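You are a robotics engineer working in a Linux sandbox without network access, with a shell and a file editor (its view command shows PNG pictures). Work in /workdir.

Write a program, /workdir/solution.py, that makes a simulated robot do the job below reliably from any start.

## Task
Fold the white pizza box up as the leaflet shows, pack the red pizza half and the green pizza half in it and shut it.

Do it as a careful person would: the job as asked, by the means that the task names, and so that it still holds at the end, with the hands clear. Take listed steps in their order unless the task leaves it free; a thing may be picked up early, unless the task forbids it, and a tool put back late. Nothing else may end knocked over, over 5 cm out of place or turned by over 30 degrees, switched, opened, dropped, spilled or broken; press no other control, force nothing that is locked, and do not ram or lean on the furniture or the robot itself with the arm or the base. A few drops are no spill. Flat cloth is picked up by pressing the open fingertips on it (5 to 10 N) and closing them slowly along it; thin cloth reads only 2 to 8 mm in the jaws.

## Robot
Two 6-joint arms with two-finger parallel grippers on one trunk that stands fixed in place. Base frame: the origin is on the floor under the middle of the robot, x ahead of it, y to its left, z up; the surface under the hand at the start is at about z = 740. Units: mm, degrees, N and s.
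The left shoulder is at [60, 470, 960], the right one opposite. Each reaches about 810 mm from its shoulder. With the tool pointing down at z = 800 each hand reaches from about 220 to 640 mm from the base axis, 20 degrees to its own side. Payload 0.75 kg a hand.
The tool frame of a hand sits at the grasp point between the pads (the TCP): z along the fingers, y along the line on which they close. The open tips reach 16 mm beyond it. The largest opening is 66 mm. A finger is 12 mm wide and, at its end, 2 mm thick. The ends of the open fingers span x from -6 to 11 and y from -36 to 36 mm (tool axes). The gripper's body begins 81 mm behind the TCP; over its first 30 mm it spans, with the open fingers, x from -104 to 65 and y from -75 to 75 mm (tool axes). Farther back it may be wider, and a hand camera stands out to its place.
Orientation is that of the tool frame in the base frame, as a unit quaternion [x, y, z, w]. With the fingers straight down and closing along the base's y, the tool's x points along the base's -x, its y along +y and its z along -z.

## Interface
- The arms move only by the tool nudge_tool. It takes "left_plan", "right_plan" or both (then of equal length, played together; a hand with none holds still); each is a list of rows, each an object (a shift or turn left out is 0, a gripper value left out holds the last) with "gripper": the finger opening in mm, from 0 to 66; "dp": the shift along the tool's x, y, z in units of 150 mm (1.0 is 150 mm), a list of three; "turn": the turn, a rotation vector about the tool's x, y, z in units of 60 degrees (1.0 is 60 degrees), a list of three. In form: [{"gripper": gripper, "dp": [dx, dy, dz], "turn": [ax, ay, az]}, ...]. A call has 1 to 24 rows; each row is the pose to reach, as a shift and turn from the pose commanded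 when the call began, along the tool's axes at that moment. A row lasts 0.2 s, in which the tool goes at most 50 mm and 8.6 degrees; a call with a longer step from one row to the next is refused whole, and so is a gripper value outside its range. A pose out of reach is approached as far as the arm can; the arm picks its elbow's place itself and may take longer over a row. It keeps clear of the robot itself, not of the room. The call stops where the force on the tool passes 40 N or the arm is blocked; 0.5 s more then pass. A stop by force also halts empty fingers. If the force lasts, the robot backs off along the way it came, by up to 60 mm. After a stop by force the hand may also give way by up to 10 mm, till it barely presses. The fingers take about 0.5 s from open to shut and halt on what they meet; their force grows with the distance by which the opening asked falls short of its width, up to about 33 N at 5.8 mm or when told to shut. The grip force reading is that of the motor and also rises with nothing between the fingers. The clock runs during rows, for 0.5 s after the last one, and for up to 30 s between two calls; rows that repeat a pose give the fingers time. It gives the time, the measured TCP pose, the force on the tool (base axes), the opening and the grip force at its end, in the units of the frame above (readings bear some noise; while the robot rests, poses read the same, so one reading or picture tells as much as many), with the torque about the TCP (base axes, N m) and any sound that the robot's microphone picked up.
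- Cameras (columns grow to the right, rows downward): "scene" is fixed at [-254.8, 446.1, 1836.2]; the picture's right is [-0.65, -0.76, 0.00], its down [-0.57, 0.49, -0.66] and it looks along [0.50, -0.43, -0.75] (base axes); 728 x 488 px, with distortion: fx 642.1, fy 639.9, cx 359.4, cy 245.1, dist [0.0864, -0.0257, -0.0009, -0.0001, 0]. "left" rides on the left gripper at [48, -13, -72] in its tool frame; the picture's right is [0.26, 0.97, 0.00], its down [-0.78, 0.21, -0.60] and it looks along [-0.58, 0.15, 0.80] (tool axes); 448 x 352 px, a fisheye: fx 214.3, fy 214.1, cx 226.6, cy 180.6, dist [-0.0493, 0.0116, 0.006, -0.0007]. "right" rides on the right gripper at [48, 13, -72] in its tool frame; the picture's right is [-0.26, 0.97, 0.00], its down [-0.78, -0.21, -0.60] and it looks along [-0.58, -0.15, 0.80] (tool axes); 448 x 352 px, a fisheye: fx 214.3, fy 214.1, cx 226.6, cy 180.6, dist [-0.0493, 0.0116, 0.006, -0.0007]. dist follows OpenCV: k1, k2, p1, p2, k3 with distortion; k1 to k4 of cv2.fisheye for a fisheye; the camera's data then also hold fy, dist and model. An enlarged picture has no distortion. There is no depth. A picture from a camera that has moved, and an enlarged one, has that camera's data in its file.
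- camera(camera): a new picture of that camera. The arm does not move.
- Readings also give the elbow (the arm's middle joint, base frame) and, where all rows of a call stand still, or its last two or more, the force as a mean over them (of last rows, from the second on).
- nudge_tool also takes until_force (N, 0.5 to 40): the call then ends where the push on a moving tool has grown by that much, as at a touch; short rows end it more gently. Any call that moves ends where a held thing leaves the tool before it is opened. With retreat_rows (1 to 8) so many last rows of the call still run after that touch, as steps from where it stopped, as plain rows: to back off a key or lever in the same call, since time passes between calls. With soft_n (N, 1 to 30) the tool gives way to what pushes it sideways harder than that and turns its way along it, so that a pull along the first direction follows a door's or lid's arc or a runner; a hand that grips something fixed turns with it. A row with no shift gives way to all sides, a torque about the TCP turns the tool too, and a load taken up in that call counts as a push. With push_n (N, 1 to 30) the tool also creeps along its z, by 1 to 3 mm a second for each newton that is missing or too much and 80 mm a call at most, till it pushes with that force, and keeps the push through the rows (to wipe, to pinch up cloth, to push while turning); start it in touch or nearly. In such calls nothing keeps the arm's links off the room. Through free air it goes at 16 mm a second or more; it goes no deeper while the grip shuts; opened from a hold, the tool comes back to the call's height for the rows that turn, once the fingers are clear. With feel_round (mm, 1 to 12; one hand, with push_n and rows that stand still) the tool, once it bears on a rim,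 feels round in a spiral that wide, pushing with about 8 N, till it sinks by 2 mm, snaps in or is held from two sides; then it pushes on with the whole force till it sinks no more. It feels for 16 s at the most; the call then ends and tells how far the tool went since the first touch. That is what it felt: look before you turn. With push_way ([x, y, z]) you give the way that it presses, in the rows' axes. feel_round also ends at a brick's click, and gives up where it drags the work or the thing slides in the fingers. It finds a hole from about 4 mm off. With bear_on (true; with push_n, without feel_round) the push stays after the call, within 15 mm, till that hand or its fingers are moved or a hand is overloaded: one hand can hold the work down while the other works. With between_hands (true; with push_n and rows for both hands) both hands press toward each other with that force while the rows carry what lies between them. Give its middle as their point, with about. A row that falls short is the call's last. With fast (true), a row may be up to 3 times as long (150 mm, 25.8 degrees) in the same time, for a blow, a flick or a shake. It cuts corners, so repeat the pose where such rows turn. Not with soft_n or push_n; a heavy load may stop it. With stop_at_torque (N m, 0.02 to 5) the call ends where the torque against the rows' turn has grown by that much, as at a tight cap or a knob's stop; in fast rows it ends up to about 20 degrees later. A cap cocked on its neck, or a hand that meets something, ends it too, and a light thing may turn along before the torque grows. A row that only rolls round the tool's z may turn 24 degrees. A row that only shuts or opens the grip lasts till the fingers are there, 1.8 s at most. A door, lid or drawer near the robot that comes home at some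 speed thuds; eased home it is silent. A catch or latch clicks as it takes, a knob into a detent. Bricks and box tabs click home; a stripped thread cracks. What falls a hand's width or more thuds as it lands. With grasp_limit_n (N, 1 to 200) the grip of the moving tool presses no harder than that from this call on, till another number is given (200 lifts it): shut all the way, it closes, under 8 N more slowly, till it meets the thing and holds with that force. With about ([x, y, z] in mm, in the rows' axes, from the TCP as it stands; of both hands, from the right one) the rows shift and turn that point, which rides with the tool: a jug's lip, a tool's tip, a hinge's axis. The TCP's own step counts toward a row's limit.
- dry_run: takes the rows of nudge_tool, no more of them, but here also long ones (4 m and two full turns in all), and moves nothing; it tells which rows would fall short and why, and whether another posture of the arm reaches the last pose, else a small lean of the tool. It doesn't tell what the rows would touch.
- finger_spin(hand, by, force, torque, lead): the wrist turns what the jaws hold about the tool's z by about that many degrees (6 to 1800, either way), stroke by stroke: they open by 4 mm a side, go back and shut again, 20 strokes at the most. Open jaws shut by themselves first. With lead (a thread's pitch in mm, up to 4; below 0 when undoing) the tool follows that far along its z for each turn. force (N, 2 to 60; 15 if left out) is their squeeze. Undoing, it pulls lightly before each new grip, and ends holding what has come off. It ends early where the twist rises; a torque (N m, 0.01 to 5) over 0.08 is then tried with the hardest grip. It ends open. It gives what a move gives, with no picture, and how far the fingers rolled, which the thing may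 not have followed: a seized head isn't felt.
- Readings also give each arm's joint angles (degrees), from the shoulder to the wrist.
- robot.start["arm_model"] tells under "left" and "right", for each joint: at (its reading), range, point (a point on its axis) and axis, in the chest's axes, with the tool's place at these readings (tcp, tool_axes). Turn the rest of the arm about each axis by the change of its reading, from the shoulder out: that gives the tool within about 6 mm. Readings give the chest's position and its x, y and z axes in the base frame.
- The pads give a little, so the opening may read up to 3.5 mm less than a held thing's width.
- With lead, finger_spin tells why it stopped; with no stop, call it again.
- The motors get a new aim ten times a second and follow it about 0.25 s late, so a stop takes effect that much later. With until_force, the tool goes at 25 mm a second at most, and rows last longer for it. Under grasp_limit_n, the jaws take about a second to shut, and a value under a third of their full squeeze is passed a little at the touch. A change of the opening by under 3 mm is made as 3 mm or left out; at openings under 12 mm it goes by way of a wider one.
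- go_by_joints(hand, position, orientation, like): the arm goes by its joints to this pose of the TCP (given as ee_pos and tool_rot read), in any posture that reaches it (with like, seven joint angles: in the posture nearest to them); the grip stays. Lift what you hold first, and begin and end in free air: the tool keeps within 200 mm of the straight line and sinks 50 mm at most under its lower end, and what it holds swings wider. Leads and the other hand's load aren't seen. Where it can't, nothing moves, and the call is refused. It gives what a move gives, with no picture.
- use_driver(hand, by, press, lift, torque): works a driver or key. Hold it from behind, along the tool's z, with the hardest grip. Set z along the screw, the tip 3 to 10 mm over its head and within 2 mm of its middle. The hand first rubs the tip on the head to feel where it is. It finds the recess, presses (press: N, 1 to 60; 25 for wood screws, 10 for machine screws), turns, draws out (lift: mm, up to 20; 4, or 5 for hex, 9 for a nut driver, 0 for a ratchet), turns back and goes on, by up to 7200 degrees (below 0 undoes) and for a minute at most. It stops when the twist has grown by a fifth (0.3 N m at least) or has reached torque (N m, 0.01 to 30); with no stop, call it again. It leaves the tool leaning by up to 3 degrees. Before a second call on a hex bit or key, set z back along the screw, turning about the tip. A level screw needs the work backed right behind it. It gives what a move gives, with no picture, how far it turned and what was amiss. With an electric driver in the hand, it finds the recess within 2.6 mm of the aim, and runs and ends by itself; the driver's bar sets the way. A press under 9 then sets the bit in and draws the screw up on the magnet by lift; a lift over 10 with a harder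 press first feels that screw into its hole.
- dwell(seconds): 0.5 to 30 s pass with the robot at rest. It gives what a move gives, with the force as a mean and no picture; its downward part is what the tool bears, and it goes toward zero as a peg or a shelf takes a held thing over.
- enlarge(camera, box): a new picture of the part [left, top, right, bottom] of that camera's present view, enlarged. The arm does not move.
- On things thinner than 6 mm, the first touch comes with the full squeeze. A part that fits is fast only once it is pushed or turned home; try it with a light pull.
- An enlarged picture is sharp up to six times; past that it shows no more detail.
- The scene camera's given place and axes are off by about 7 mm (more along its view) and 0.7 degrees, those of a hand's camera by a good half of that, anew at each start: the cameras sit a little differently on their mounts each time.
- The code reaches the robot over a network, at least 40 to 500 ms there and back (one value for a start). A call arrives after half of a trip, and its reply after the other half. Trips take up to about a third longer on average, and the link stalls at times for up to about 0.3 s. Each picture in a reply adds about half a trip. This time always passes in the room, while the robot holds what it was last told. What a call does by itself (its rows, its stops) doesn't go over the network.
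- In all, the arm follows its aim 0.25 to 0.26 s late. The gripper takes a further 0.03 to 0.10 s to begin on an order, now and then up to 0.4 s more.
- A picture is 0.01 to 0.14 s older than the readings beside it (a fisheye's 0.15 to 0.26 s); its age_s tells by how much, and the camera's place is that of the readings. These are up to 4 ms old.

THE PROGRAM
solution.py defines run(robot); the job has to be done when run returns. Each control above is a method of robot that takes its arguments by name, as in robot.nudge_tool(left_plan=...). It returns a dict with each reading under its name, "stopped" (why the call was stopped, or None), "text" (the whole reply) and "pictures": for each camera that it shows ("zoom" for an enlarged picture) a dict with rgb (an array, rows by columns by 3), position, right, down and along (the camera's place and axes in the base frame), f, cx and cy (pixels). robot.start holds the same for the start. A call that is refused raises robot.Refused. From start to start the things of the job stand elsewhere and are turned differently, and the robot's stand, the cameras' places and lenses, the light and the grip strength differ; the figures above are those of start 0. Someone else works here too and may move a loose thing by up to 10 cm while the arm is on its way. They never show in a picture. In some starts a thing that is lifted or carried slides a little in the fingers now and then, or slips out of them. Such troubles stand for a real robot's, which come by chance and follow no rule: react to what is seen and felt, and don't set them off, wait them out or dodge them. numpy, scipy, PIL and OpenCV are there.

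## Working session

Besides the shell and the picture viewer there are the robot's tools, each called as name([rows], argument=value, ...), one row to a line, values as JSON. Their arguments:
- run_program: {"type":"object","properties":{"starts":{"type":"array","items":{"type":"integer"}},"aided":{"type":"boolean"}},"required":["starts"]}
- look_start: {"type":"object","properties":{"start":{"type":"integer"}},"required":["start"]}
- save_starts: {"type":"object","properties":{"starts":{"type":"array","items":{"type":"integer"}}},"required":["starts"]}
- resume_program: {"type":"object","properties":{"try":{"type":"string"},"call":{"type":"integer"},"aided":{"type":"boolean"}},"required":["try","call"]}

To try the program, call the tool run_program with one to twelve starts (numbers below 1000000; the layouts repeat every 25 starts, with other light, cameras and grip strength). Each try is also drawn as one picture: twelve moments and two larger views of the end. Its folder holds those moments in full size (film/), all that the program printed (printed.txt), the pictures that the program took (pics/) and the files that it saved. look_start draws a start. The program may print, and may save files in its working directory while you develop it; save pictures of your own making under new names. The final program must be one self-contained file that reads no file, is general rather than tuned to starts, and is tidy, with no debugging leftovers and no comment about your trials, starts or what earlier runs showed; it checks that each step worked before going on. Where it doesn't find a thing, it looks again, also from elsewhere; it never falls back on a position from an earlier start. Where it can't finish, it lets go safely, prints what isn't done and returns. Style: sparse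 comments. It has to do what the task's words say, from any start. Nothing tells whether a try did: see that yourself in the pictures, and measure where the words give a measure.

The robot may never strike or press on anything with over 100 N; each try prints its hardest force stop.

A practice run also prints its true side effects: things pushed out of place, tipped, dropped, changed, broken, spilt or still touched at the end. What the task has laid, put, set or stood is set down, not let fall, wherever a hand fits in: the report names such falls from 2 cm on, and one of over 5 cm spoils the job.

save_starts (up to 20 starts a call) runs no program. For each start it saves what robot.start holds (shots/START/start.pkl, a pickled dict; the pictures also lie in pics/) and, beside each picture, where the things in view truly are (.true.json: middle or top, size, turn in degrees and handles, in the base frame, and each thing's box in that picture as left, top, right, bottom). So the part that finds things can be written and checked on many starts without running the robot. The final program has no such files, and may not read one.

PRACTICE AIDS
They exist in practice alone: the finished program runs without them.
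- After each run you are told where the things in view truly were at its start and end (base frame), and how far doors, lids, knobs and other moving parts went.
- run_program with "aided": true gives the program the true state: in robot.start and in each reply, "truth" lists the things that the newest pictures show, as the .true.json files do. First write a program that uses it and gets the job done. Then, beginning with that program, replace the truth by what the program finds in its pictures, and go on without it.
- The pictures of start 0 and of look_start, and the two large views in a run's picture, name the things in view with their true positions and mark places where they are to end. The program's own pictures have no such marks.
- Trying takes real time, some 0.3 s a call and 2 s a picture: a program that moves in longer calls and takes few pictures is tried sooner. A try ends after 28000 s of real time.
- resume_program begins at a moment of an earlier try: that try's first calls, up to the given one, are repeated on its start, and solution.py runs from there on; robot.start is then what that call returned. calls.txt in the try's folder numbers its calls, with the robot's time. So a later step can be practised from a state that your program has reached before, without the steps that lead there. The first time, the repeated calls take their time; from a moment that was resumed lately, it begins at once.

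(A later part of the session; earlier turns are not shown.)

```bash
cd /workdir && cat dev/head.py dev/model.py dev/arm.py
```

```text
"""Folds the pizza box as its leaflet shows, packs both pizza halves in it and shuts it."""
import re
from collections import Counter
from contextlib import suppress
from copy import copy
from functools import partial
from itertools import product

import cv2
import numpy as np
from scipy.ndimage import map_coordinates
from scipy.optimize import least_squares
from scipy.spatial.transform import Rotation

HANDS = ('left', 'right')
TABLE = 740.0
UP = np.array([0.0, 0.0, 1.0])


class Retry(Exception):
    """A step has to be broken off and begun anew after another look."""


class Moved(Retry):
    """The work is no longer where it was seen."""


class Failed(Exception):
    """The job can't be finished."""


# ---------------------------------------------------------------- geometry
def unit(v):
    v = np.asarray(v, float)
    return v / np.linalg.norm(v, axis=-1, keepdims=True)


def rot(v):
    angle = np.sqrt(v[0] ** 2 + v[1] ** 2 + v[2] ** 2)
    if angle < 1e-12:
        return np.eye(3)
    x, y, z = v[0] / angle, v[1] / angle, v[2] / angle
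    K = np.array([[0, -z, y], [z, 0, -x], [-y, x, 0]])
    return np.eye(3) + np.sin(angle) * K + (1 - np.cos(angle)) * K @ K


def rotvec(R):
    return Rotation.from_matrix(R).as_rotvec()


def pose(p, R):
    T = np.eye(4)
    T[:3, :3], T[:3, 3] = R, p
    return T


def inv(T):
    return pose(-T[:3, :3].T @ T[:3, 3], T[:3, :3].T)


def apply(T, points):
    return np.asarray(points, float) @ T[:3, :3].T + T[:3, 3]


def small(x):
    """The pose of a shift in mm and a rotation vector in degrees."""
    return pose(x[:3], rot(np.radians(x[3:6])))


def gap(A, B):
    """Shift (mm) and turn (degrees) from A to B, in the outer axes."""
    return np.r_[B[:3, 3] - A[:3, 3], np.degrees(rotvec(B[:3, :3] @ A[:3, :3].T))]


def shifted(T, by):
    return pose(T[:3, 3] + by, T[:3, :3])


def blend(A, B, t):
    return pose(A[:3, 3] + (B[:3, 3] - A[:3, 3]) * t, A[:3, :3] @ rot(rotvec(A[:3, :3].T @ B[:3, :3]) * t))


def planar(x, y, yaw):
    return pose([x, y, TABLE], rot(UP * np.radians(yaw)))


def heading(T):
    return np.degrees(np.arctan2(T[1, 0], T[0, 0]))


def frame(z, y):
    z = unit(z)
    y = unit(np.asarray(y, float) - z * np.dot(y, z))
    return np.column_stack([np.cross(y, z), y, z])


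def sind(a):
    return np.sin(np.radians(a))


def cosd(a):
    return np.cos(np.radians(a))


# ---------------------------------------------------------------- the box
# Box frame: origin on the table under the middle of the base, +Y to the front wall, +X to the left side.
CARD = 3.0


def mirrored(points):
    return [(-x, y) for x, y in points[::-1]]


def whole(half):
    return half + mirrored(half)


def blank_panels():
    """Name -> (parent, point on the crease, way from the crease into the panel, outline when flat)."""
    panels = {
        'base': (None, (0, 0), (0, 0), whole([(76.5, -69), (76.5, 69)])),
        'front': ('base', (0, 69), (0, 1), whole([(76.5, 69), (77.8, 75), (77.8, 114)])),
        'top': ('front', (0, 114), (0, 1), whole([(73.5, 114), (73.5, 121)])),
        'inner': ('top', (0, 121), (0, 1), whole([(73.5, 121), (70.6, 164.3), (59, 164.3), (57, 167.3),
                                                  (26, 167.3), (24, 164.3)])),
        'back': ('base', (0, -69), (0, -1), whole([(76.5, -114), (76.5, -69)])),
        'lid': ('back', (0, -114), (0, -1), whole([(72.5, -242), (72.5, -114)])),
        'flap': ('lid', (0, -242), (0, -1), whole([(55.7, -278.7), (67, -242)])),
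    }
    pairs = {
        'side': ('base', (76.5, 0), (1, 0), [(76.5, -66), (121.2, -66), (121.2, 66), (76.5, 66)]),
        'fear': ('side', (0, 66), (0, 1), [(79.6, 66), (119.5, 66), (119.5, 105), (109.5, 125), (79.6, 125)]),
        'bear': ('side', (0, -66), (0, -1), [(79.6, -117.6), (109.5, -117.6), (119.5, -98), (119.5, -66), (79.6, -66)]),
        'wing': ('lid', (72.2, 0), (1, 0), [(72.2, -235.3), (108.9, -221), (108.9, -160.6), (101.5, -146.5),
                                            (93.5, -134.5), (86.5, -126.5), (79, -122), (72.2, -120.8)]),
    }
    for name, (parent, (x, y), (u, v), outline) in pairs.items():
        paired = parent == 'side'
        panels[name + 'L'] = (parent + 'L' * paired, (x, y), (u, v), outline)
        panels[name + 'R'] = (parent + 'R' * paired, (-x, y), (-u, v), mirrored(outline))
    return panels


PANELS = blank_panels()
NAMES = list(PANELS)
HINGES = NAMES[1:]
SLOTS = [[(x, 61), (x, 65.6), (x + 36, 65.6), (x + 36, 61)] for x in (-59.5, 23.5)]


def panel_poses(angles):
    """Each panel's map from the flat blank's middle plane to the box frame."""
    poses = {'base': pose([0, 0, CARD / 2], np.eye(3))}
    for name in HINGES:
        parent, (x, y), (u, v), _ = PANELS[name]
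        R = rot(np.array([v, -u, 0.0]) * np.radians(angles.get(name, 0.0)))
        poses[name] = poses[parent] @ pose(np.array([x, y, 0.0]) - R @ [x, y, 0.0], R)
    return poses


def within(outline, xy):
    inside = np.zeros(len(xy), bool)
    for (x0, y0), (x1, y1) in zip(outline, outline[1:] + outline[:1]):
        if y0 != y1:
            inside ^= ((y0 > xy[:, 1]) != (y1 > xy[:, 1])) & (xy[:, 0] < x0 + (xy[:, 1] - y0) * (x1 - x0) / (y1 - y0))
    return inside


def edge_samples(spacing=4.0):
    """Points along all outlines: panel, place, outward normal and whether the edge is a crease."""
    rows = []
    for k, name in enumerate(NAMES):
        for outline in [PANELS[name][3]] + (SLOTS if name == 'base' else []):
            for a, b in zip(outline, outline[1:] + outline[:1]):
                a, b = np.array(a, float), np.array(b, float)
                n = int(round(np.linalg.norm(b - a) / spacing))
                out = unit([b[1] - a[1], a[0] - b[0]])
                rows += [(k, *(a + (b - a) * (i + .5) / n), *out) for i in range(n)]
    rows = np.array(rows)
    beyond = rows[:, 1:3] + .8 * rows[:, 3:5]
    crease = np.any([within(PANELS[n][3], beyond) & (rows[:, 0] != k) for k, n in enumerate(NAMES)], axis=0)
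    flat = np.zeros((len(rows), 1))
    return rows[:, 0].astype(int), np.hstack([rows[:, 1:3], flat]), np.hstack([rows[:, 3:5], flat]), crease


EDGE_PANEL, EDGE_AT, EDGE_OUT, EDGE_CREASE = edge_samples()
FLAT = np.stack(np.meshgrid(np.arange(-120, 121, 4.0), np.arange(-278, 168, 4.0), [0]), -1).reshape(-1, 3)
FACES = {name: FLAT[within(PANELS[name][3], FLAT[:, :2])] for name in NAMES}
OUTLINES = [np.vstack([np.linspace([*a, 0], [*b, 0], 8, endpoint=False) for a, b in zip(o, o[1:] + o[:1])])
            for *_, o in PANELS.values()]


# ---------------------------------------------------------------- the arms
TIP = np.array([3.4, 0.0, 16.5])                        # middle of the shut fingertips, tool axes
FRICTION = np.array([.29, .58, .36, .13, .10, .27])     # degrees by which each joint trails its aim
SAG = np.array([0, .135, .135, 0, 0, 0])                # degrees per N m of the arm's own weight
GIVE = np.array([.55, .27, .25, .6, .25, 3.0])          # degrees per N m of a load


def block(x, y, z):
    return np.array([(a, b, c) for a in x for b in y for c in z], float)


def hand_parts(width, side):
    """Convex hulls that cover the gripper, in tool axes."""
    finger = np.vstack([block((-1.6, 8.4), (0, 2.5), [16.5]), block((-25, 19), (5.5, 25), [-40]),
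                        block((-27, 30), (7, 26), (-48, -60)), block((-20, 20), (7, 26), [-78])])
    finger[:, 1] += width / 2
    return [finger, finger * [1, -1, 1], block((-22, 22), (-75, 75), (-76, -106)),
            block((38, 66), (-13 * side - 14, -13 * side + 14), (-71, -95)), block((-36, 32), (-24, 24), (-100, -215)),
            np.vstack([block((-62, -100), (-23, 23), [-100]), block((-30, -114), (-23, 23), (-118, -142))])]


class Arm:
    """An arm's kinematics, with what has been learned of its joint offsets and its camera's mount."""

    def __init__(self, hand, start):
        model = start['arm_model'][hand]
        self.hand, self.side = hand, 1 if hand == 'left' else -1
        self.used = [k for k, axis in enumerate(model['axis']) if np.any(axis)]
        chest = pose(start['chest position'], np.array(start['chest axes']).T)
        self.zero = np.array(model['at'])[self.used]
        self.limits = np.array(model['range'])[self.used]
        self.points = apply(chest, np.array(model['point'])[self.used])
        self.axes = unit(np.array(model['axis'])[self.used] @ chest[:3, :3].T)
        self.tool = chest @ pose(model['tcp'], Rotation.from_matrix(np.array(model['tool_axes']).T).as_matrix())
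        self.offsets, self.base, self.mount, self.bias = np.zeros(6), np.zeros(3), np.zeros(6), np.zeros(6)
        self.update(start)
        self.aim, self.goal, self.push, self.trim = self.read, self.read, np.zeros(3), np.zeros(3)

    def update(self, reply):
        self.read = pose(reply[self.hand + '_ee_pos'], Rotation.from_quat(reply[self.hand + '_tool_rot']).as_matrix())
        self.q = np.array(reply[self.hand + '_joint angles'])[self.used]
        self.width = reply[self.hand + '_width']
        self.force = np.array(reply[self.hand + '_force'])
        self.torque = np.array(reply[self.hand + '_torque'])

    def forward(self, q):
        """The tool's pose, each joint's axis and a point on it."""
        R, p = np.eye(3), np.zeros(3)
        axes, points = [], []
        for angle, axis, point in zip(np.radians(q - self.zero), self.axes, self.points):
            axes.append(R @ axis)
            points.append(R @ point + p)
            R = R @ rot(axis * angle)
            p = points[-1] - R @ point
        return pose(p, R) @ self.tool, np.array(axes), np.array(points)

    def jacobian(self, q):
        T, axes, points = self.forward(q)
        return T, np.vstack([np.cross(axes, T[:3, 3] - points).T * np.pi / 180, axes.T])

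    def solve(self, target, q):
        """Joint angles for a pose, found from q on, and how far they miss it."""
        weight = np.array([1, 1, 1, 4, 4, 4.0])
        for _ in range(40):
            T, J = self.jacobian(q)
            miss, J = gap(T, target) * weight, J * weight[:, None]
            step = np.linalg.solve(J.T @ J + .02 * np.eye(6), J.T @ miss)
            if abs(step).max() < .01:
                break
            q = np.clip(q + step * min(1, 12 / abs(step).max()), *self.limits.T)
        return q, np.linalg.norm(miss)

    def joints_for(self, target, q):
        """The joint readings at which the tool truly is at the target."""
        q, miss = self.solve(shifted(target, -self.base - self.trim), q + self.offsets)
        return q - self.offsets, miss

    def spans(self, target):
        """Whether the arm's length and the shoulder's range let the wrist get to where this pose needs it."""
        x, y, z = apply(target, [0, 0, -200]) - self.points[1]
        return np.linalg.norm([x, y, z]) < 596 and np.hypot(np.hypot(x, y) - 301, min(z - 53, 0)) < 298

    def follows(self, poses, bend=12):
        """Whether the arm can pass through the poses with its wrist bent at least so far."""
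        q = posture(self, poses[0])
        for target in poses:
            q, miss = self.joints_for(target, q)
            if miss > 1 or q[4] < bend:
                return False
        return True

    def error(self, q):
        """The map from where the tool is read to where it is."""
        return shifted(self.forward(q + self.offsets)[0], self.base + self.trim) @ inv(self.forward(q)[0])

    def sag(self, q):
        T, axes, points = self.forward(q)
        loads = [(8, 1, .4 * points[1] + .6 * points[2]), (7, 2, .45 * points[2] + .55 * points[4]),
                 (8, 5, apply(T, [-10, 0, -120]))]
        torque = [sum(w * axes[j] @ np.cross(at - points[j], UP) for w, k, at in loads if k >= j) for j in range(6)]
        return SAG * torque / 1000 + self.bias

    def strain(self, q, push):
        """How far the joints' aims must lie ahead for the fingertips to push with that force."""
        T, axes, points = self.forward(q)
        return GIVE * (np.cross(axes, apply(T, TIP) - points) @ push) / 1000

    @property
    def true(self):
        return self.error(self.q) @ self.read

    @property
    def tip(self):
        return apply(self.true, TIP)

    def parts(self, q=None, width=None):
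        """Convex hulls that cover the gripper and the links, in the base frame."""
        T, _, points = self.forward((self.q if q is None else q) + self.offsets)
        hulls = [apply(T, part) for part in hand_parts(self.width if width is None else width, self.side)]
        cube = block((-1, 1), (-1, 1), (-1, 1))
        for a, b, radius in ((1, 2, 42), (2, 4, 32)):
            hulls.append(np.vstack([points[a] + radius * cube, points[b] + radius * cube]))
        return [hull + self.base for hull in hulls]


def tool_at(point, R, finger=0.0):
    """The tool's pose that puts a fingertip (so far along the tool's y from the middle) at a point."""
    return pose(point - R @ (TIP + [0, finger, 0]), R)


class Robot:
    """Moves the hands to true poses, making up for the joints' offsets, sag and friction."""

    def __init__(self, robot):
        self.robot = robot
        self.arms = {hand: Arm(hand, robot.start) for hand in HANDS}
        self.left, self.right = self.arms.values()
        self.heard, self.carrying, self.astray = '', False, True

    def call(self, name, **arguments):
        try:
            reply = self.last = getattr(self.robot, name)(**arguments)
        except self.robot.Refused as reason:
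            raise Retry(f'{name} was refused: {reason}') from None
        if 'left_ee_pos' in reply:
            for arm in self.arms.values():
                arm.update(reply)
        self.heard += str(reply.get('heard', ''))
        return reply

    def other(self, arm):
        return self.right if arm is self.left else self.left

    def swing(self, arm, target):
        """A long way through free air; it also makes the commanded pose known again."""
        q, _ = arm.joints_for(target, posture(arm, target))
        aim = arm.forward(q + arm.sag(q))[0]
        self.call('go_by_joints', hand=arm.hand, position=aim[:3, 3].tolist(), like=np.insert(q, 2, 0).tolist(),
                  orientation=Rotation.from_matrix(aim[:3, :3]).as_quat().tolist())
        arm.aim, arm.goal = aim, target

    def aims(self, arm, rows):
        """Poses to command so that the tool passes through the given ones with the given pushes."""
        q = arm.solve(arm.read, arm.q)[0]
        last = q + arm.strain(q, arm.push)
        way = np.clip((arm.solve(arm.aim, q)[0] - last - arm.sag(q)) / FRICTION, -1, 1)
        aims = []
        for target, push in rows:
            q, miss = arm.joints_for(target, q)
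            if miss > 3 or q[4] < 4:
                raise Retry(f'the {arm.hand} hand does not reach {target[:3, 3].round()}')
            ahead = q + arm.strain(q, push)
            way, last = np.clip(way + (ahead - last) / .07, -1, 1), ahead
            aims.append(arm.forward(ahead + arm.sag(q) + FRICTION * way)[0])
        return aims

    def move(self, paths, grip=None, step=30.0, rest=0, **options):
        """Takes each arm of paths through its poses, or pairs of pose and push on the fingertips."""
        paths = {arm: [p if isinstance(p, tuple) else (p, np.zeros(3)) for p in (path if isinstance(path, list) else [path])]
                 for arm, path in paths.items()}
        rows = {arm: [(arm.goal, arm.push)] for arm in paths}
        for k in range(max(map(len, paths.values()))):
            legs = {arm: (*rows[arm][-1], *path[min(k, len(path) - 1)]) for arm, path in paths.items()}
            gaps = np.array([np.r_[gap(A, B), b - a] for A, a, B, b in legs.values()])
            count = int((np.linalg.norm(gaps.reshape(-1, 3, 3), axis=2) / [step, 5.5, 4]).max()) + 1
            for arm, (A, a, B, b) in legs.items():
                rows[arm] += [(blend(A, B, t), a + (b - a) * t) for t in np.arange(1, count + 1) / count]
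        self.play({arm: rows[arm][1:] + rows[arm][-1:] * rest for arm in paths}, grip or {}, options)

    def play(self, rows, grip, options):
        """Commands the rows, in as many calls as it takes."""
        steps, last = [], {arm: arm.aim for arm in rows}
        for k, aims in enumerate(zip(*(self.aims(arm, path) for arm, path in rows.items()))):
            gaps = np.reshape([gap(A, B) for A, B in zip(last.values(), aims)], (-1, 2, 3))
            count = int((np.linalg.norm(gaps, axis=2) / [48, 8.2]).max()) + 1
            steps += [(k, {arm: blend(last[arm], B, (n + 1) / count) for arm, B in zip(rows, aims)}) for n in range(count)]
            last = steps[-1][1]
        for first in range(0, len(steps), 24):
            batch, plans = steps[first:first + 24], {}
            for arm in rows:
                moves = [inv(arm.aim) @ aims[arm] for _, aims in batch]
                plan = [{'dp': (D[:3, 3] / 150).tolist(), 'turn': (np.degrees(rotvec(D[:3, :3])) / 60).tolist()} for D in moves]
                if arm in grip:
                    plan[0]['gripper'] = float(grip[arm])
                plans[arm.hand + '_plan'] = plan
            reply = self.call('nudge_tool', **plans, **options)
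            stopped, short = reply['stopped'], re.search(r'(\w+) hand out of reach.*?row (\d+).*', reply['text'])
            if stopped:
                self.take_stock()
                if self.carrying or 'held thing' not in stopped:
                    raise Retry(stopped)
                # Card that gives way between the fingers reads as a lost hold: take up the pushes again and go on.
                k = batch[min(len(batch), max([1, *map(int, re.findall(r'row (\d+)', stopped))])) - 1][0]
                return self.play({arm: [path[max(k - 1, 0)]] * 3 + path[k:] for arm, path in rows.items()}, grip, options)
            k, aims = batch[min(int(short[2]), len(batch)) - 1 if short else -1]
            for arm in rows:
                arm.aim, (arm.goal, arm.push) = aims[arm], rows[arm][k]
            if short:
                self.astray = True
                raise Retry(short[0])

    def take_stock(self):
        """Takes the hands to be commanded to where they are, as they are after a stop."""
        self.astray = True
        for arm in self.arms.values():
            arm.aim, arm.goal, arm.push = arm.forward(arm.q + arm.sag(arm.q))[0], arm.true, np.zeros(3)

    def reach(self, paths, grip=None, within=1.2, **options):
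        """A move through free air that is corrected till the fingertips are where they should be."""
        for _ in range(4):
            before = {arm: arm.q for arm in paths}
            self.move(paths, grip, **options)
            for arm in paths:
                q = arm.solve(arm.read, arm.q)[0]
                wanted = arm.joints_for(arm.goal, q)[0]
                gain = np.where(abs(q - before[arm]) > .15, .5, .35) * [1, 1, 1, .5, 1, .5]
                arm.bias = np.clip(arm.bias + gain * np.clip(wanted - q, -.4, .4), -1.5, 1.5)
            paths, grip = {arm: arm.goal for arm in paths if np.linalg.norm(arm.tip - apply(arm.goal, TIP)) > within}, None
            if not paths:
                break


def posture(arm, target):
    """A first guess of the joint angles for a pose, with the elbow up and the wrist bent downward."""
    wrist = apply(target, [0, 0, -200]) - arm.points[1]
    q = np.array([-arm.side * np.degrees(np.arctan2(wrist[1], wrist[0])), 20, 100, 0, 50, 0])
    guesses = [arm.solve(target, q + [0, 0, 0, 0, 0, roll]) for roll in (0, -100, 100)]
    return min(guesses, key=lambda g: g[1] + 5 * (g[0][4] < 0) + abs(g[0][5]) / 100)[0]
```

```bash
cd /workdir && cat dev/eyes.py dev/pack.py dev/lab.py dev/dbg.py
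```

```text
def lifted(arm, T, height):
    """A pose raised to a height, and drawn in toward the shoulder if the arm is too short for that."""
    T = shifted(T, UP * max(0.0, TABLE + height - apply(T, TIP)[2]))
    while not arm.spans(T):
        T = shifted(T, 5 * unit((arm.points[1] - T[:3, 3]) * [1, 1, 0]))
    return T


def crossing(arm, A, B):
    """Poses from A to B that roll the hand the way its wrist allows."""
    home = np.arctan2(*(arm.points[0] - B[:3, 3])[1::-1])
    rolls = [(np.arctan2(T[0, 1], -T[1, 1]) - home + np.pi) % (2 * np.pi) - np.pi for T in (A, B)]
    poses = []
    for t in (.25, .5, .75):
        roll, between = home + (1 - t) * rolls[0] + t * rolls[1], (1 - t) * A + t * B
        poses.append(lifted(arm, tool_at(apply(between, TIP), frame(between[:3, 2], [np.sin(roll), -np.cos(roll), 0])), 0))
    return poses + [B]


class Eyes:
    """Keeps track of where the box and the pizza halves are."""

    SWEEP = (-20, 110, -140, -20)       # the y of the places from which a thing is searched for

    def __init__(self, robot):
        self.bot = Robot(robot)
        self.left, self.right = self.bot.left, self.bot.right
        self.box = Box(planar(380, 0, 0))
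        self.board, self.halves, self.locked, self.doubted = None, {}, {}, None

    def at(self, *point):
        return apply(self.box.pose, point)

    def lookout(self, x, y, height, lean=5):
        return {arm: tool_at([x, y + 125 * arm.side, TABLE + height], tilted((lean, -14 * arm.side), (0, 1, 0)))
                for arm in (self.left, self.right)}

    def hover(self, targets, grip=None, height=75.0):
        """Takes hands up and across till they stand over their poses, clear of the box."""
        height = max(height, self.box.points()[:, 2].max() - TABLE + 25)
        rise = max(TABLE + height - apply(arm.goal, TIP)[2] for arm in targets)
        if rise > 0:
            self.bot.move({arm: lifted(arm, shifted(arm.goal, rise * UP * (arm.goal[2, 3] < TABLE + 120)), height) for arm in targets})
        self.bot.move({arm: crossing(arm, arm.goal, lifted(arm, T, height)) for arm, T in targets.items()}, grip, rest=1)

    def withdraw(self, targets):
        """Takes both hands up to these poses, also after a move that was broken off."""
        self.left.trim = self.right.trim = np.zeros(3)
        for attempt in range(8):
            try:
                if attempt:
                    self.bot.take_stock()
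                    self.bot.move({arm: shifted(arm.goal, [15 * (arm.goal[0, 3] < 330), 15 * arm.side, 25]) for arm in targets})
                if attempt < 2 or min(arm.tip[2] for arm in targets) < TABLE + 150:
                    self.hover(targets)
                    self.bot.move(targets, dict.fromkeys(targets, 66), rest=2)
                if self.bot.astray:
                    for arm, T in targets.items():
                        self.bot.swing(arm, T)
                    self.bot.astray = False
                    self.bot.move(targets, dict.fromkeys(targets, 66), rest=2)
                return
            except Retry as reason:
                print(f'withdrawing: {reason}')
        raise Failed('the hands do not come clear')

    def pictures(self, *place, **options):
        self.withdraw(self.lookout(*place))
        return [hand_view(self.bot, arm, **options) for arm in (self.left, self.right)]

    def survey(self):
        """Finds the flat blank, calibrates the arms on it and finds the board that lies behind it."""
        for y in self.SWEEP:
            views = self.pictures(350, y, 330, slack=(15, 4)) + [scene_view(self.bot)]
            self.box = find_box(self.box, views, 300, 66)
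            for view, span in zip(views, (9, 9, 2)):
                aim_camera(self.box, view, span)
            fit = fit_box(self.box, views, {'shift': 20, 'turn': 5})
            with suppress(Retry):
                if fit.share()[0] > .5 and calibrate(self.bot, self.box):
                    break
        else:
            raise Failed('no flat box was found')
        self.look([self.box])
        for y in self.SWEEP:
            self.board = find_board(self.pictures(430, y, 240, 38))
            if self.board:
                return
        raise Failed('the board with the pizza was not found')

    def look(self, guesses, worked=()):
        """Reads the box's place and shape from above, most closely on the side that was worked on."""
        middle = [{'L': 10, 'R': -65}.get(worked[0][-1] if worked else '', -40), -45, 0]
        for wide in self.SWEEP:
            x, y, _ = aimed = apply(guesses[0].pose, middle)
            views = self.pictures(np.clip(x, 280, 420), np.clip(y, -140, 140), 215)
            reading = read_box(guesses, views, worked, self.locked, 130)
            if not reading.sound:
                reading = read_box(guesses, self.pictures(340, wide, 330), worked, self.locked, 300)
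            elif abs(apply(reading.box.pose, middle) - aimed)[0] < 35:
                self.box = reading.box
                return reading.views
            if reading.sound:
                guesses = [reading.box] + [Box(reading.box.pose, guess.angles) for guess in guesses[-2:]]
        raise Failed('the box is not to be seen')

    def look_for_halves(self, views):
        """Finds both halves, first in these pictures of the box and then from farther places."""
        x = min(self.board - 40, 480)
        places = [(x, self.SWEEP[0], 240, 38)] + [(a, y, 300, lean) for y in self.SWEEP[:3] for a, lean in ((x, 30), (300, 0))]
        for place in [None] + places:
            more = self.pictures(*place) if place else []
            found = {name: find_half(name, views + more, self.box) for name in ('red', 'green')}
            if all(half and (place or half.packed(self.box)) for half in found.values()):
                self.halves = found
                return
        raise Failed(f'the {" and the ".join(name for name in found if not found[name])} half is not to be seen')

    def confirm(self, *arms):
        """Breaks the step off if the box has moved, unless a look from above has just refuted that.

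        A single hand's close view also trims that hand's place, across its fingers, for the rest of the step.
        """
        views = [hand_view(self.bot, arm) for arm in arms]
        reading = Reading(self.box, views, self.locked)
        if reading.share < .6:
            reading = max(reading, Reading(slide_box(self.box, views), views, self.locked), key=lambda r: r.score)
        off = gap(self.box.pose, reading.box.pose)
        if reading.count > 40 and (reading.share < .3 or np.linalg.norm(off[:2]) > 7 or abs(off[5]) > 4):
            if self.doubted is None or abs(gap(self.doubted, self.box.pose)).max() > 7:
                self.doubted = self.box.pose
                raise Moved('the box has moved')
        elif len(arms) == 1 and reading.share > .45:
            arm, across = arms[0], unit(arms[0].true[:3, 1] * [1, 1, 0])
            arm.trim = arm.trim - (apply(reading.box.pose @ inv(self.box.pose), arm.tip) - arm.tip) @ across * across


# ---------------------------------------------------------------- packing
CARRY = 57.0                                                        # a carried half's height over the table
SLOT = 35.0                                                         # how far from the box's middle the first half lies
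GRIP = 20
STAND = np.array([(182, y, 835) for y in range(-400, 401, 10)])     # the front edge of the robot's stand


def clearance(arm, T, points):
    """How near the hand's body comes to any of the points."""
    local = apply(inv(T), points)
    return min(np.linalg.norm(np.maximum(0, np.maximum(part.min(0) - local, local - part.max(0))), axis=1).min()
               for part in hand_parts(0, arm.side)[2:])


def dip(R):
    """How far the lowest corner of the open fingers lies under the middle between their tips."""
    return -((block((-1.4, 8.2), (-33, 33), [16.5]) - TIP) @ R.T)[:, 2].min()


class Packing(Hands):
    def ways(self, half, placed):
        """Ways for a half to a place in the box, as its poses, by way of various points beside the box."""
        start, end = (shifted(T, (TABLE + CARRY - T[2, 3]) * UP) for T in (half.pose, placed))
        start[2, 3] = max(start[2, 3], half.pose[2, 3] + 10)
        vias = [blend(start, end, .5)] + [pose(self.at(x, y, CARRY), blend(start, end, turned)[:3, :3])
                                          for x in (100, 150) for y in (-15, 15, 45) for turned in (.3, .6, .9)]
        return [[half.pose, start] + [blend(A, B, t) for A, B in ((start, via), (via, end)) for t in (.25, .5, .75, 1)] + [placed]
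                for via in vias]

    def plan(self, half, x):
        """The hand, its grip on the half and the half's way, with the hand as upright as its reach allows."""
        card = self.box.points()[::3]
        obstacles = np.vstack([card, STAND] + [other.outline() for other in self.halves.values() if other is not half])
        tall = card[card[:, 2] > TABLE + CARRY - 4]
        options, styles = [], product(range(0, 43, 3), (6, 10), (0, 8, 16))
        for cost, lean, aside, short in sorted((n + max(0, n - 24) + 2.5 * (a - 6) + s * s / 20, n, a, s) for n, a, s in styles):
            if options and min(option[0] for option in options) < cost + 15:
                break
            for arm, turn in product((self.left, self.right), (0, 180)):
                R = facing(self.box, (-aside, -arm.side * lean), (0, arm.side))
                level = self.box.pose @ small([x, -2, CARD, 0, 0, turn])
                grip = inv(level) @ tool_at(self.at(x, arm.side * (short - lean / 9) - 2, CARD + dip(R)), R)
                # Beside the near wall the hand leans away from it, so that the half comes down on its inner edge.
                tilt = (12 - aside) * (x < 0)
                placed = self.box.pose @ small([x, -2, CARD + 25 * sind(tilt), 0, tilt, 0]) @ small([0, 0, 0, 0, 0, turn])
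                if not (arm.spans(half.pose @ grip) and arm.spans(placed @ grip)):
                    continue
                for way in self.ways(half, placed):
                    if all(arm.spans(T @ grip) for T in way):
                        room = min([clearance(arm, T @ grip, obstacles) for T in way]
                                   + [np.linalg.norm(tall[:, :2] - T[:2, 3], axis=1).min(initial=99) - 50 for T in way[2:-1]])
                        length = sum(np.linalg.norm(gap(A, B)) for A, B in zip(way, way[1:]))
                        options.append((cost + 4 * max(0, 14 - room) + length / 30, arm, grip, way))
        for _, arm, grip, way in sorted(options, key=lambda option: option[0]):
            if arm.follows([T @ grip for T in way]):
                return arm, grip, way

    def plan_nearer(self, half):
        """A slanting grip and a short way that bring a half which lies too far off into better reach."""
        styles = product(range(20, 47, 2), (0, 6, 12), (0, 9, 18), (self.left, self.right))
        for lean, aside, twist, arm in sorted(styles, key=lambda style: np.dot(style[:3], (1, 1.5, 1.5))):
            out = unit((half.pose[:3, 3] - arm.points[1]) * [1, 1, 0])
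            axis = half.pose[:3, 1] * np.sign(half.pose[:3, 1] @ out)
            off = np.degrees(np.arcsin(np.cross(axis, out)[2]))
            turn = rot(UP * np.radians(np.clip(off, -twist, twist)))
            across = np.cross(UP, turn @ axis)
            z = np.tan(np.radians(lean)) * turn @ axis + np.tan(np.radians(aside)) * np.sign(off) * across - UP
            R = frame(z, np.cross(z, -turn @ axis))
            middle = apply(half.pose, [-25, 0, dip(R)]) + 25 * turn @ half.pose[:3, 0] - 5 * axis
            grip = inv(half.pose) @ tool_at(middle, R)
            end = pose(half.pose[:3, 3] - [32, 0, 0], rot(UP * np.radians(np.clip(off, -20, 20))) @ half.pose[:3, :3])
            way = [half.pose, shifted(half.pose, 12 * UP), shifted(end, 12 * UP), end]
            if all(arm.spans(T @ grip) for T in way) and arm.follows([T @ grip for T in way]):
                return arm, grip, way
        raise Failed(f'no hand reaches the {half.name} half')

    def sight(self, arm, half, *spreads):
        """The half's pose as the camera of the hand at it shows it."""
        seen = copy(half).fit([hand_view(self.bot, arm)], self.box, *spreads)
        if seen.share < .5:
            raise Moved(f'the {half.name} half is not where it was')
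        return seen.pose

    def pack(self, half, x):
        arm, grip, way = self.plan(half, x) or self.plan_nearer(half)
        other = self.bot.other(arm)
        self.hover({other: self.lookout(330, -130 * arm.side, 200)[other]})
        self.hover({arm: half.pose @ grip}, {arm: 66})
        self.bot.reach({arm: shifted(half.pose @ grip, 45 * UP)}, rest=1)
        moved = self.sight(arm, half) @ inv(half.pose)
        way[:2] = moved @ way[0], moved @ way[1]
        self.bot.reach({arm: shifted(way[0] @ grip, 20 * UP)})
        self.bot.reach({arm: way[0] @ grip}, step=8)
        try:
            self.bot.move({arm: arm.goal}, {arm: 0}, rest=6, grasp_limit_n=GRIP)
            if not 42 < arm.width < 54:
                raise Retry('the fingers did not close on it')
            self.bot.carrying = True
            self.bot.move({arm: [T @ grip for T in way[1:-1]]}, step=20, rest=1)
            held = Half(half.name, arm.true @ inv(grip))
            slid = (inv(held.pose) @ self.sight(arm, held, 6, 10))[:3, 3] * [0, 1, 1]
            T = way[-1] @ pose(-slid * (abs(slid) > 3), np.eye(3)) @ grip
            self.bot.reach({arm: shifted(T, 18 * UP)}, step=12)
            self.bot.move({arm: [T, (T, -2 * UP)]}, step=4, rest=1)
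        finally:
            self.bot.carrying = False
            self.bot.move({arm: arm.goal}, {arm: min(66, max(arm.width, 48) + 5)}, rest=3, grasp_limit_n=200)
        self.bot.move({arm: shifted(arm.goal, 25 * UP)}, step=6)

    def shift_aside(self, half):
        """Pushes a half toward the far side wall, to make room for the fingers that bring the other."""
        arm, now = self.left, inv(self.box.pose) @ half.pose
        R, behind = facing(self.box, (21, -2), (-1, 0)), 25.0 if now[0, 0] > 0 else 21.0
        start, end = (tip_at(self.at(x - behind - 9, y, CARD + 4), R) for x, y in ((now[0, 3] - 12, now[1, 3]), (SLOT, -2)))
        self.hover({arm: start}, {arm: 40})
        self.bot.reach({arm: shifted(start, 45 * UP)}, rest=1)
        self.confirm(arm)
        self.bot.reach({arm: start})
        self.bot.reach({arm: end}, step=3)
        self.bot.move({arm: shifted(end, -5 * self.box.pose[:3, 0])})


TRACE=(); PEEK=None; STOP=None; QUIET=True
import traceback,time
LOG=[]; JOB=[]; TRUTH={}; SHOTS=[]
def true_box(job):
    if not TRUTH: return None
    job.tbox=truth_box(list(TRUTH.values()),job.tbox)
    return Box(job.gauge@job.tbox.pose,job.tbox.angles)
def true_halves(job):
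    return {n:job.gauge@pose(np.array(x['centre'])-8*UP,rot(UP*np.radians(x['yaw']))) for n in ('red','green') if (x:=TRUTH.get(n+' pizza half'))}
_hand_view=hand_view
def hand_view(bot,arm,*a,**k):
    v=_hand_view(bot,arm,*a,**k); SHOTS.append(dict(data=dict(v.data),pose=v.pose.copy(),hidden=v.hidden,slack=v.slack,q=arm.q,hand=arm.hand,true=arm.true)); return v
def state(job):
    return dict(box=(job.box.pose.copy(),dict(job.box.angles)),halves={n:h.pose for n,h in job.halves.items()},board=job.board,locked=job.locked,tries=dict(job.tries),heard=job.bot.heard)
def record(job,kind,before,**more):
    t=true_box(job); job.count+=1
    pickle.dump(dict(kind=kind,views=SHOTS[:],before=before,after=state(job),truth=t and (t.pose,t.angles),halves=true_halves(job),clock=job.bot.clock,**more),open('d_%03d.pkl'%job.count,'wb'))
    SHOTS.clear(); return t
def save(job,name):
    pickle.dump(dict(clock=job.bot.clock,calls=job.bot.calls,arms={h:a.__dict__ for h,a in job.bot.arms.items()},gauge=job.gauge,tbox=(job.tbox.pose,job.tbox.angles),count=job.count,**state(job)),open(f'ck_{name}.pkl','wb'))
def where():
    return '<'.join(f'{f.name}:{f.lineno}' for f in traceback.extract_stack()[::-1] if f.filename=='solution.py' and f.name not in('where','call','reach','work','move','play','step','do','run','<genexpr>'))[:50]
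_play=Robot.play
def play(self,rows,grip,options):
    try: _play(self,rows,grip,options)
    finally: note(self,rows)
def note(self,rows):
    if not LOG: return
    LOG[-1]['arms']={a.hand:dict(q=a.q,aimq=a.solve(a.aim,a.q)[0],sag=a.sag(a.q)-a.bias,bias=a.bias,tip=a.tip,goal=apply(a.goal,TIP),push=a.push,force=a.force,width=a.width,true=a.true) for a in rows}
    LOG[-1]['box']=JOB[0].box.pose; LOG[-1]['frame']=JOB[0].gauge[:3,3]
Robot.play=play
def dump(): pickle.dump(LOG,open('log.pkl','wb'))
_call=Robot.call
def call(self,name,**k):
    self.calls=getattr(self,'calls',0)+1; job=JOB[0]
    r=_call(self,name,**k); self.clock=r.get('clock',getattr(self,'clock',0))
    if r.get('stopped'): print('   stop',self.calls,where(),r['stopped'][11:66])
    LOG.append(dict(n=self.calls,name=name,now=job.now,where=where(),text=r['text'],rows=max([len(v) for n,v in k.items() if n[-4:]=='plan'] or [0])))
    if r.get('truth'):
        for x in r['truth']: TRUTH[x['name']]=x
        t=truth_box(r['truth'],job.tbox); LOG[-1]['truth']=(job.gauge@t.pose,{k:t.angles[k] for k in t.known if k!='base'}); LOG[-1]['halves']=true_halves(job)
    if r.get('heard') and (job.now not in('front','top') or 'click' not in str(r['heard'])): print('   heard:',r['heard'],where())
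    if job.now in TRACE and name=='nudge_tool':
        if PEEK:
            self.calls+=1; self.last=_call(self,'camera',camera=PEEK)
            print('     ',*[f"{x['name'][:3]} {apply(inv(job.box.pose)@job.gauge,np.array(x['centre']))} {x['yaw']:.0f} t{x['tilt']:.0f}" for x in self.last['truth'] if 'half' in x['name'] and 'goal' not in x['name']],end='')
        self.frame=job.gauge[:3,3]; h=self.heard; tell(self,job.box,'   +'); self.heard=h
    return r
Robot.call=call
def show(box,prev,name=''):
    return ' '.join(f'{n if n!=name else ""}={v:.0f}' for n,v in box.angles.items() if abs(v-prev[n])>(0 if n==name else 6))
def errors(job,t,name):
    if not t: return ''
    e=gap(t.pose,job.box.pose)[[0,1,5]]; out=[f'{e}'] if abs(e).max()>3 else []
    out+=[f'{n}:{t.angles[n]:.0f}>{v:.0f}' for n,v in job.box.angles.items() if abs(v-t.angles[n])>(3 if n==name else 7)]
    for n,T in true_halves(job).items():
        if n in job.halves and not job.tries['lid'] and abs(e:=gap(T,job.halves[n].pose)).max()>5: out.append(f'{n}{e.round()}')
    return ' !'+' '.join(out) if out else ''
_read=read_box; SHARES=[]
def read_box(*a):
    r=_read(*a); SHARES.append(r.share); return r
_step=Job.step
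def step(job,name,action,expected,worked):
    job.now=name; before=state(job); SHARES.clear()
    try: _step(job,name,action,expected,worked)
    finally:
        t=record(job,name,before,expected=(expected.pose,expected.angles),worked=worked); moved=gap(expected.pose,job.box.pose)[[0,1,5]]
        print(job.count,name,show(job.box,before['box'][1],name),*([moved.round()] if abs(moved).max()>(8 if name=='place' else 4) else []),*[f's{s:.2f}' for s in SHARES if s<.6],
              *([gap(job.box.pose,h.pose)[[0,1,5]].round() for h in job.halves.values() if h.pose[0,3]<450 or not h.packed(job.box) and h.name==name] if name in('red','green','aside') else []),
              *(['c%d'%job.bot.heard.count('click')] if name in('front','top') else []),errors(job,t,name),end='; ',flush=True)
        save(job,job.count); dump()
    if name==STOP: raise SystemExit
Job.step=step
def recorded(f,kind):
    def wrapped(job,*a,**k):
        before=state(job); held=SHOTS[:]; SHOTS.clear()
        try: return f(job,*a,**k)
        finally: record(job,kind+' '+job.now,before); SHOTS[:]=held
    return wrapped
Job.confirm=recorded(Job.confirm,'confirm'); Job.sight=recorded(Job.sight,'sight')
_calibrate=calibrate
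def calibrate(bot,box):
    job=JOB[0]; first=box.pose.copy(); record(job,'survey',state(job)); ok=_calibrate(bot,box); record(job,'cal',state(job))
    if TRUTH: job.gauge=box.pose@inv(job.tbox.pose); print('first',gap(job.tbox.pose,first)[[0,1,5]].round(),'gauge',gap(job.tbox.pose,box.pose)[[0,1,5]].round(),end=' ')
    if not ok: print('CAL BAD')
    return ok
_survey=Job.survey
def survey(job):
    JOB[:]=[job]; job.count=0; job.now=''; job.tbox=Box(np.eye(4)); job.gauge=np.eye(4)
    if STATE:
        s=pickle.loads(base64.b64decode(STATE)); bot=job.bot
        for h,a in bot.arms.items(): a.__dict__=s['arms'][h]
        bot.calls,bot.clock,bot.heard,bot.astray=s['calls'],s['clock'],s['heard'],False
        job.box,job.tbox,job.gauge,job.count,job.board,job.locked=Box(*s['box']),Box(*s['tbox']),s['gauge'],s['count'],s['board'],s['locked']
        job.halves={n:Half(n,T) for n,T in s['halves'].items()}; job.tries=Counter(s['tries'])
        return
    _survey(job); record(job,'start',state(job)); save(job,job.count); H=true_halves(job); e=''
    if len(H)==2: r,g=(T[:3,3] for T in H.values()); d=unit(r-g); e='(%.0f)'%((r[0]+g[0])/2-58*abs(d[1])-90*abs(d[0]))
    print('box %.0f %.0f %.0f near %.0f board %.0f'%(*job.box.pose[:2,3],heading(job.box.pose),job.near_room(),job.board),e)
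Job.survey=survey
_arm=Arm.__init__
def arm_init(self,hand,start):
    if not STATE: _arm(self,hand,start)
Arm.__init__=arm_init
_run=run
def run(robot):
    try: _run(robot)
    except SystemExit: pass
    finally: dump()


import pickle
np.set_printoptions(precision=1, suppress=True, linewidth=220)
SHORT={'lid':'lid','right lid wing':'wingR','left lid wing':'wingL','inner wall':'inner','wall top':'top','lid flap':'flap','front wall':'front','back wall':'back','right back ear':'bearR','left back ear':'bearL','right front ear':'fearR','left front ear':'fearL','left side':'sideL','right side':'sideR'}
def truth_box(tr,box=None):
    box=box.copy() if box else Box(np.eye(4)); box.known=[]
    for x in tr or []:
        if x['name']=='white pizza box':
            box.pose=planar(*x['centre'][:2],x['yaw']-180); box.tilt=x['tilt']; box.z=x['centre'][2]; box.known.append('base')
        elif x['name'][16:] in SHORT and 'now' in x: box.angles[SHORT[x['name'][16:]]]=x['now']; box.known.append(SHORT[x['name'][16:]])
    return box
def overlay(view,box,name,scale=2):
    im=cv2.resize(view.rgb.astype(np.uint8)[...,::-1],None,fx=scale,fy=scale,interpolation=cv2.INTER_CUBIC)
    c,_=cv2.findContours(cv2.resize(view.hidden,None,fx=scale,fy=scale),cv2.RETR_LIST,cv2.CHAIN_APPROX_SIMPLE); cv2.drawContours(im,c,-1,(255,120,0),1)
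    own,_,uv,n,faint=box.edges(view)
    for p,f in zip(uv,faint): cv2.circle(im,tuple(int(round(v)) for v in (p+.5)*scale-.5),1,(0,140,255) if f else (0,255,0),-1)
    if name: cv2.imwrite(name,im)
    return im
import base64
STATE=None
def tell(bot,box,label='',look=None):
    r=bot.call('camera',camera=look) if look else bot.last
    t=truth_box(r.get('truth'),box)
    rel=inv(box.pose)@shifted(t.pose,getattr(bot,'frame',0))
    print(label,'| box',rel[:2,3],'%.0f'%np.degrees(np.arctan2(rel[1,0],rel[0,0])),*(['tilt',t.tilt,'z',t.z] if getattr(t,'tilt',0) else []),' '.join(f'{n}={t.angles[n]:.1f}' for n in HINGES if n in t.known and abs(t.angles[n])>.9 and (abs(t.angles[n]-box.angles[n])>.6 or label[:1]=='!')),
          *([f'| {a.hand[0]} {apply(inv(box.pose),a.tip)} F{(box.pose[:3,:3].T@a.force).round()} w{a.width:.0f}' for a in bot.arms.values()] if label[-1:]=='+' else []),bot.heard)
    bot.heard=''
    return t
from scipy.optimize import nnls
def hull_gap(A,B):
    if (np.maximum(A.min(0)-B.max(0),B.min(0)-A.max(0))>60).any(): return 60.
    D=(A[:,None]-B).reshape(-1,3)
    w,r=nnls(np.vstack([D.T,np.full(len(D),1e3)]),np.r_[0,0,0,1e3])
    return float(np.linalg.norm(D.T@w/w.sum()))
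PARTS=['f+','f-','rail','cam','body','dummy']
def hands_gap(TL,wl,TR,wr):
    return min((hull_gap(apply(TL,a),apply(TR,b)),PARTS[i],PARTS[j]) for i,a in enumerate(hand_parts(wl,1)) for j,b in enumerate(hand_parts(wr,-1)))
PLATFORM=block((-200,182),(-700,700),(790,835))
def slabs(box):
    P=box.panels()
    return {n:apply(P[n],[(x,y,z) for x,y in PANELS[n][3] for z in (-1.5,1.5)]) for n in NAMES}
def surround(T,w,side,box=None,fingers=False):
    """Smallest gap of the hand's body to platform, table and (if given) box panels."""
    out=[]
    for i,h in enumerate(hand_parts(w,side)):
        h=apply(T,h); out.append((hull_gap(h,PLATFORM),PARTS[i],'platform'))
        if i>1 or h[:,2].min()<TABLE-3: out.append((h[:,2].min()-TABLE,PARTS[i],'table'))
        if box and (i>1 or fingers): out+=[(hull_gap(h,s),PARTS[i],n) for n,s in slabs(box).items()]
    return min(out)
```

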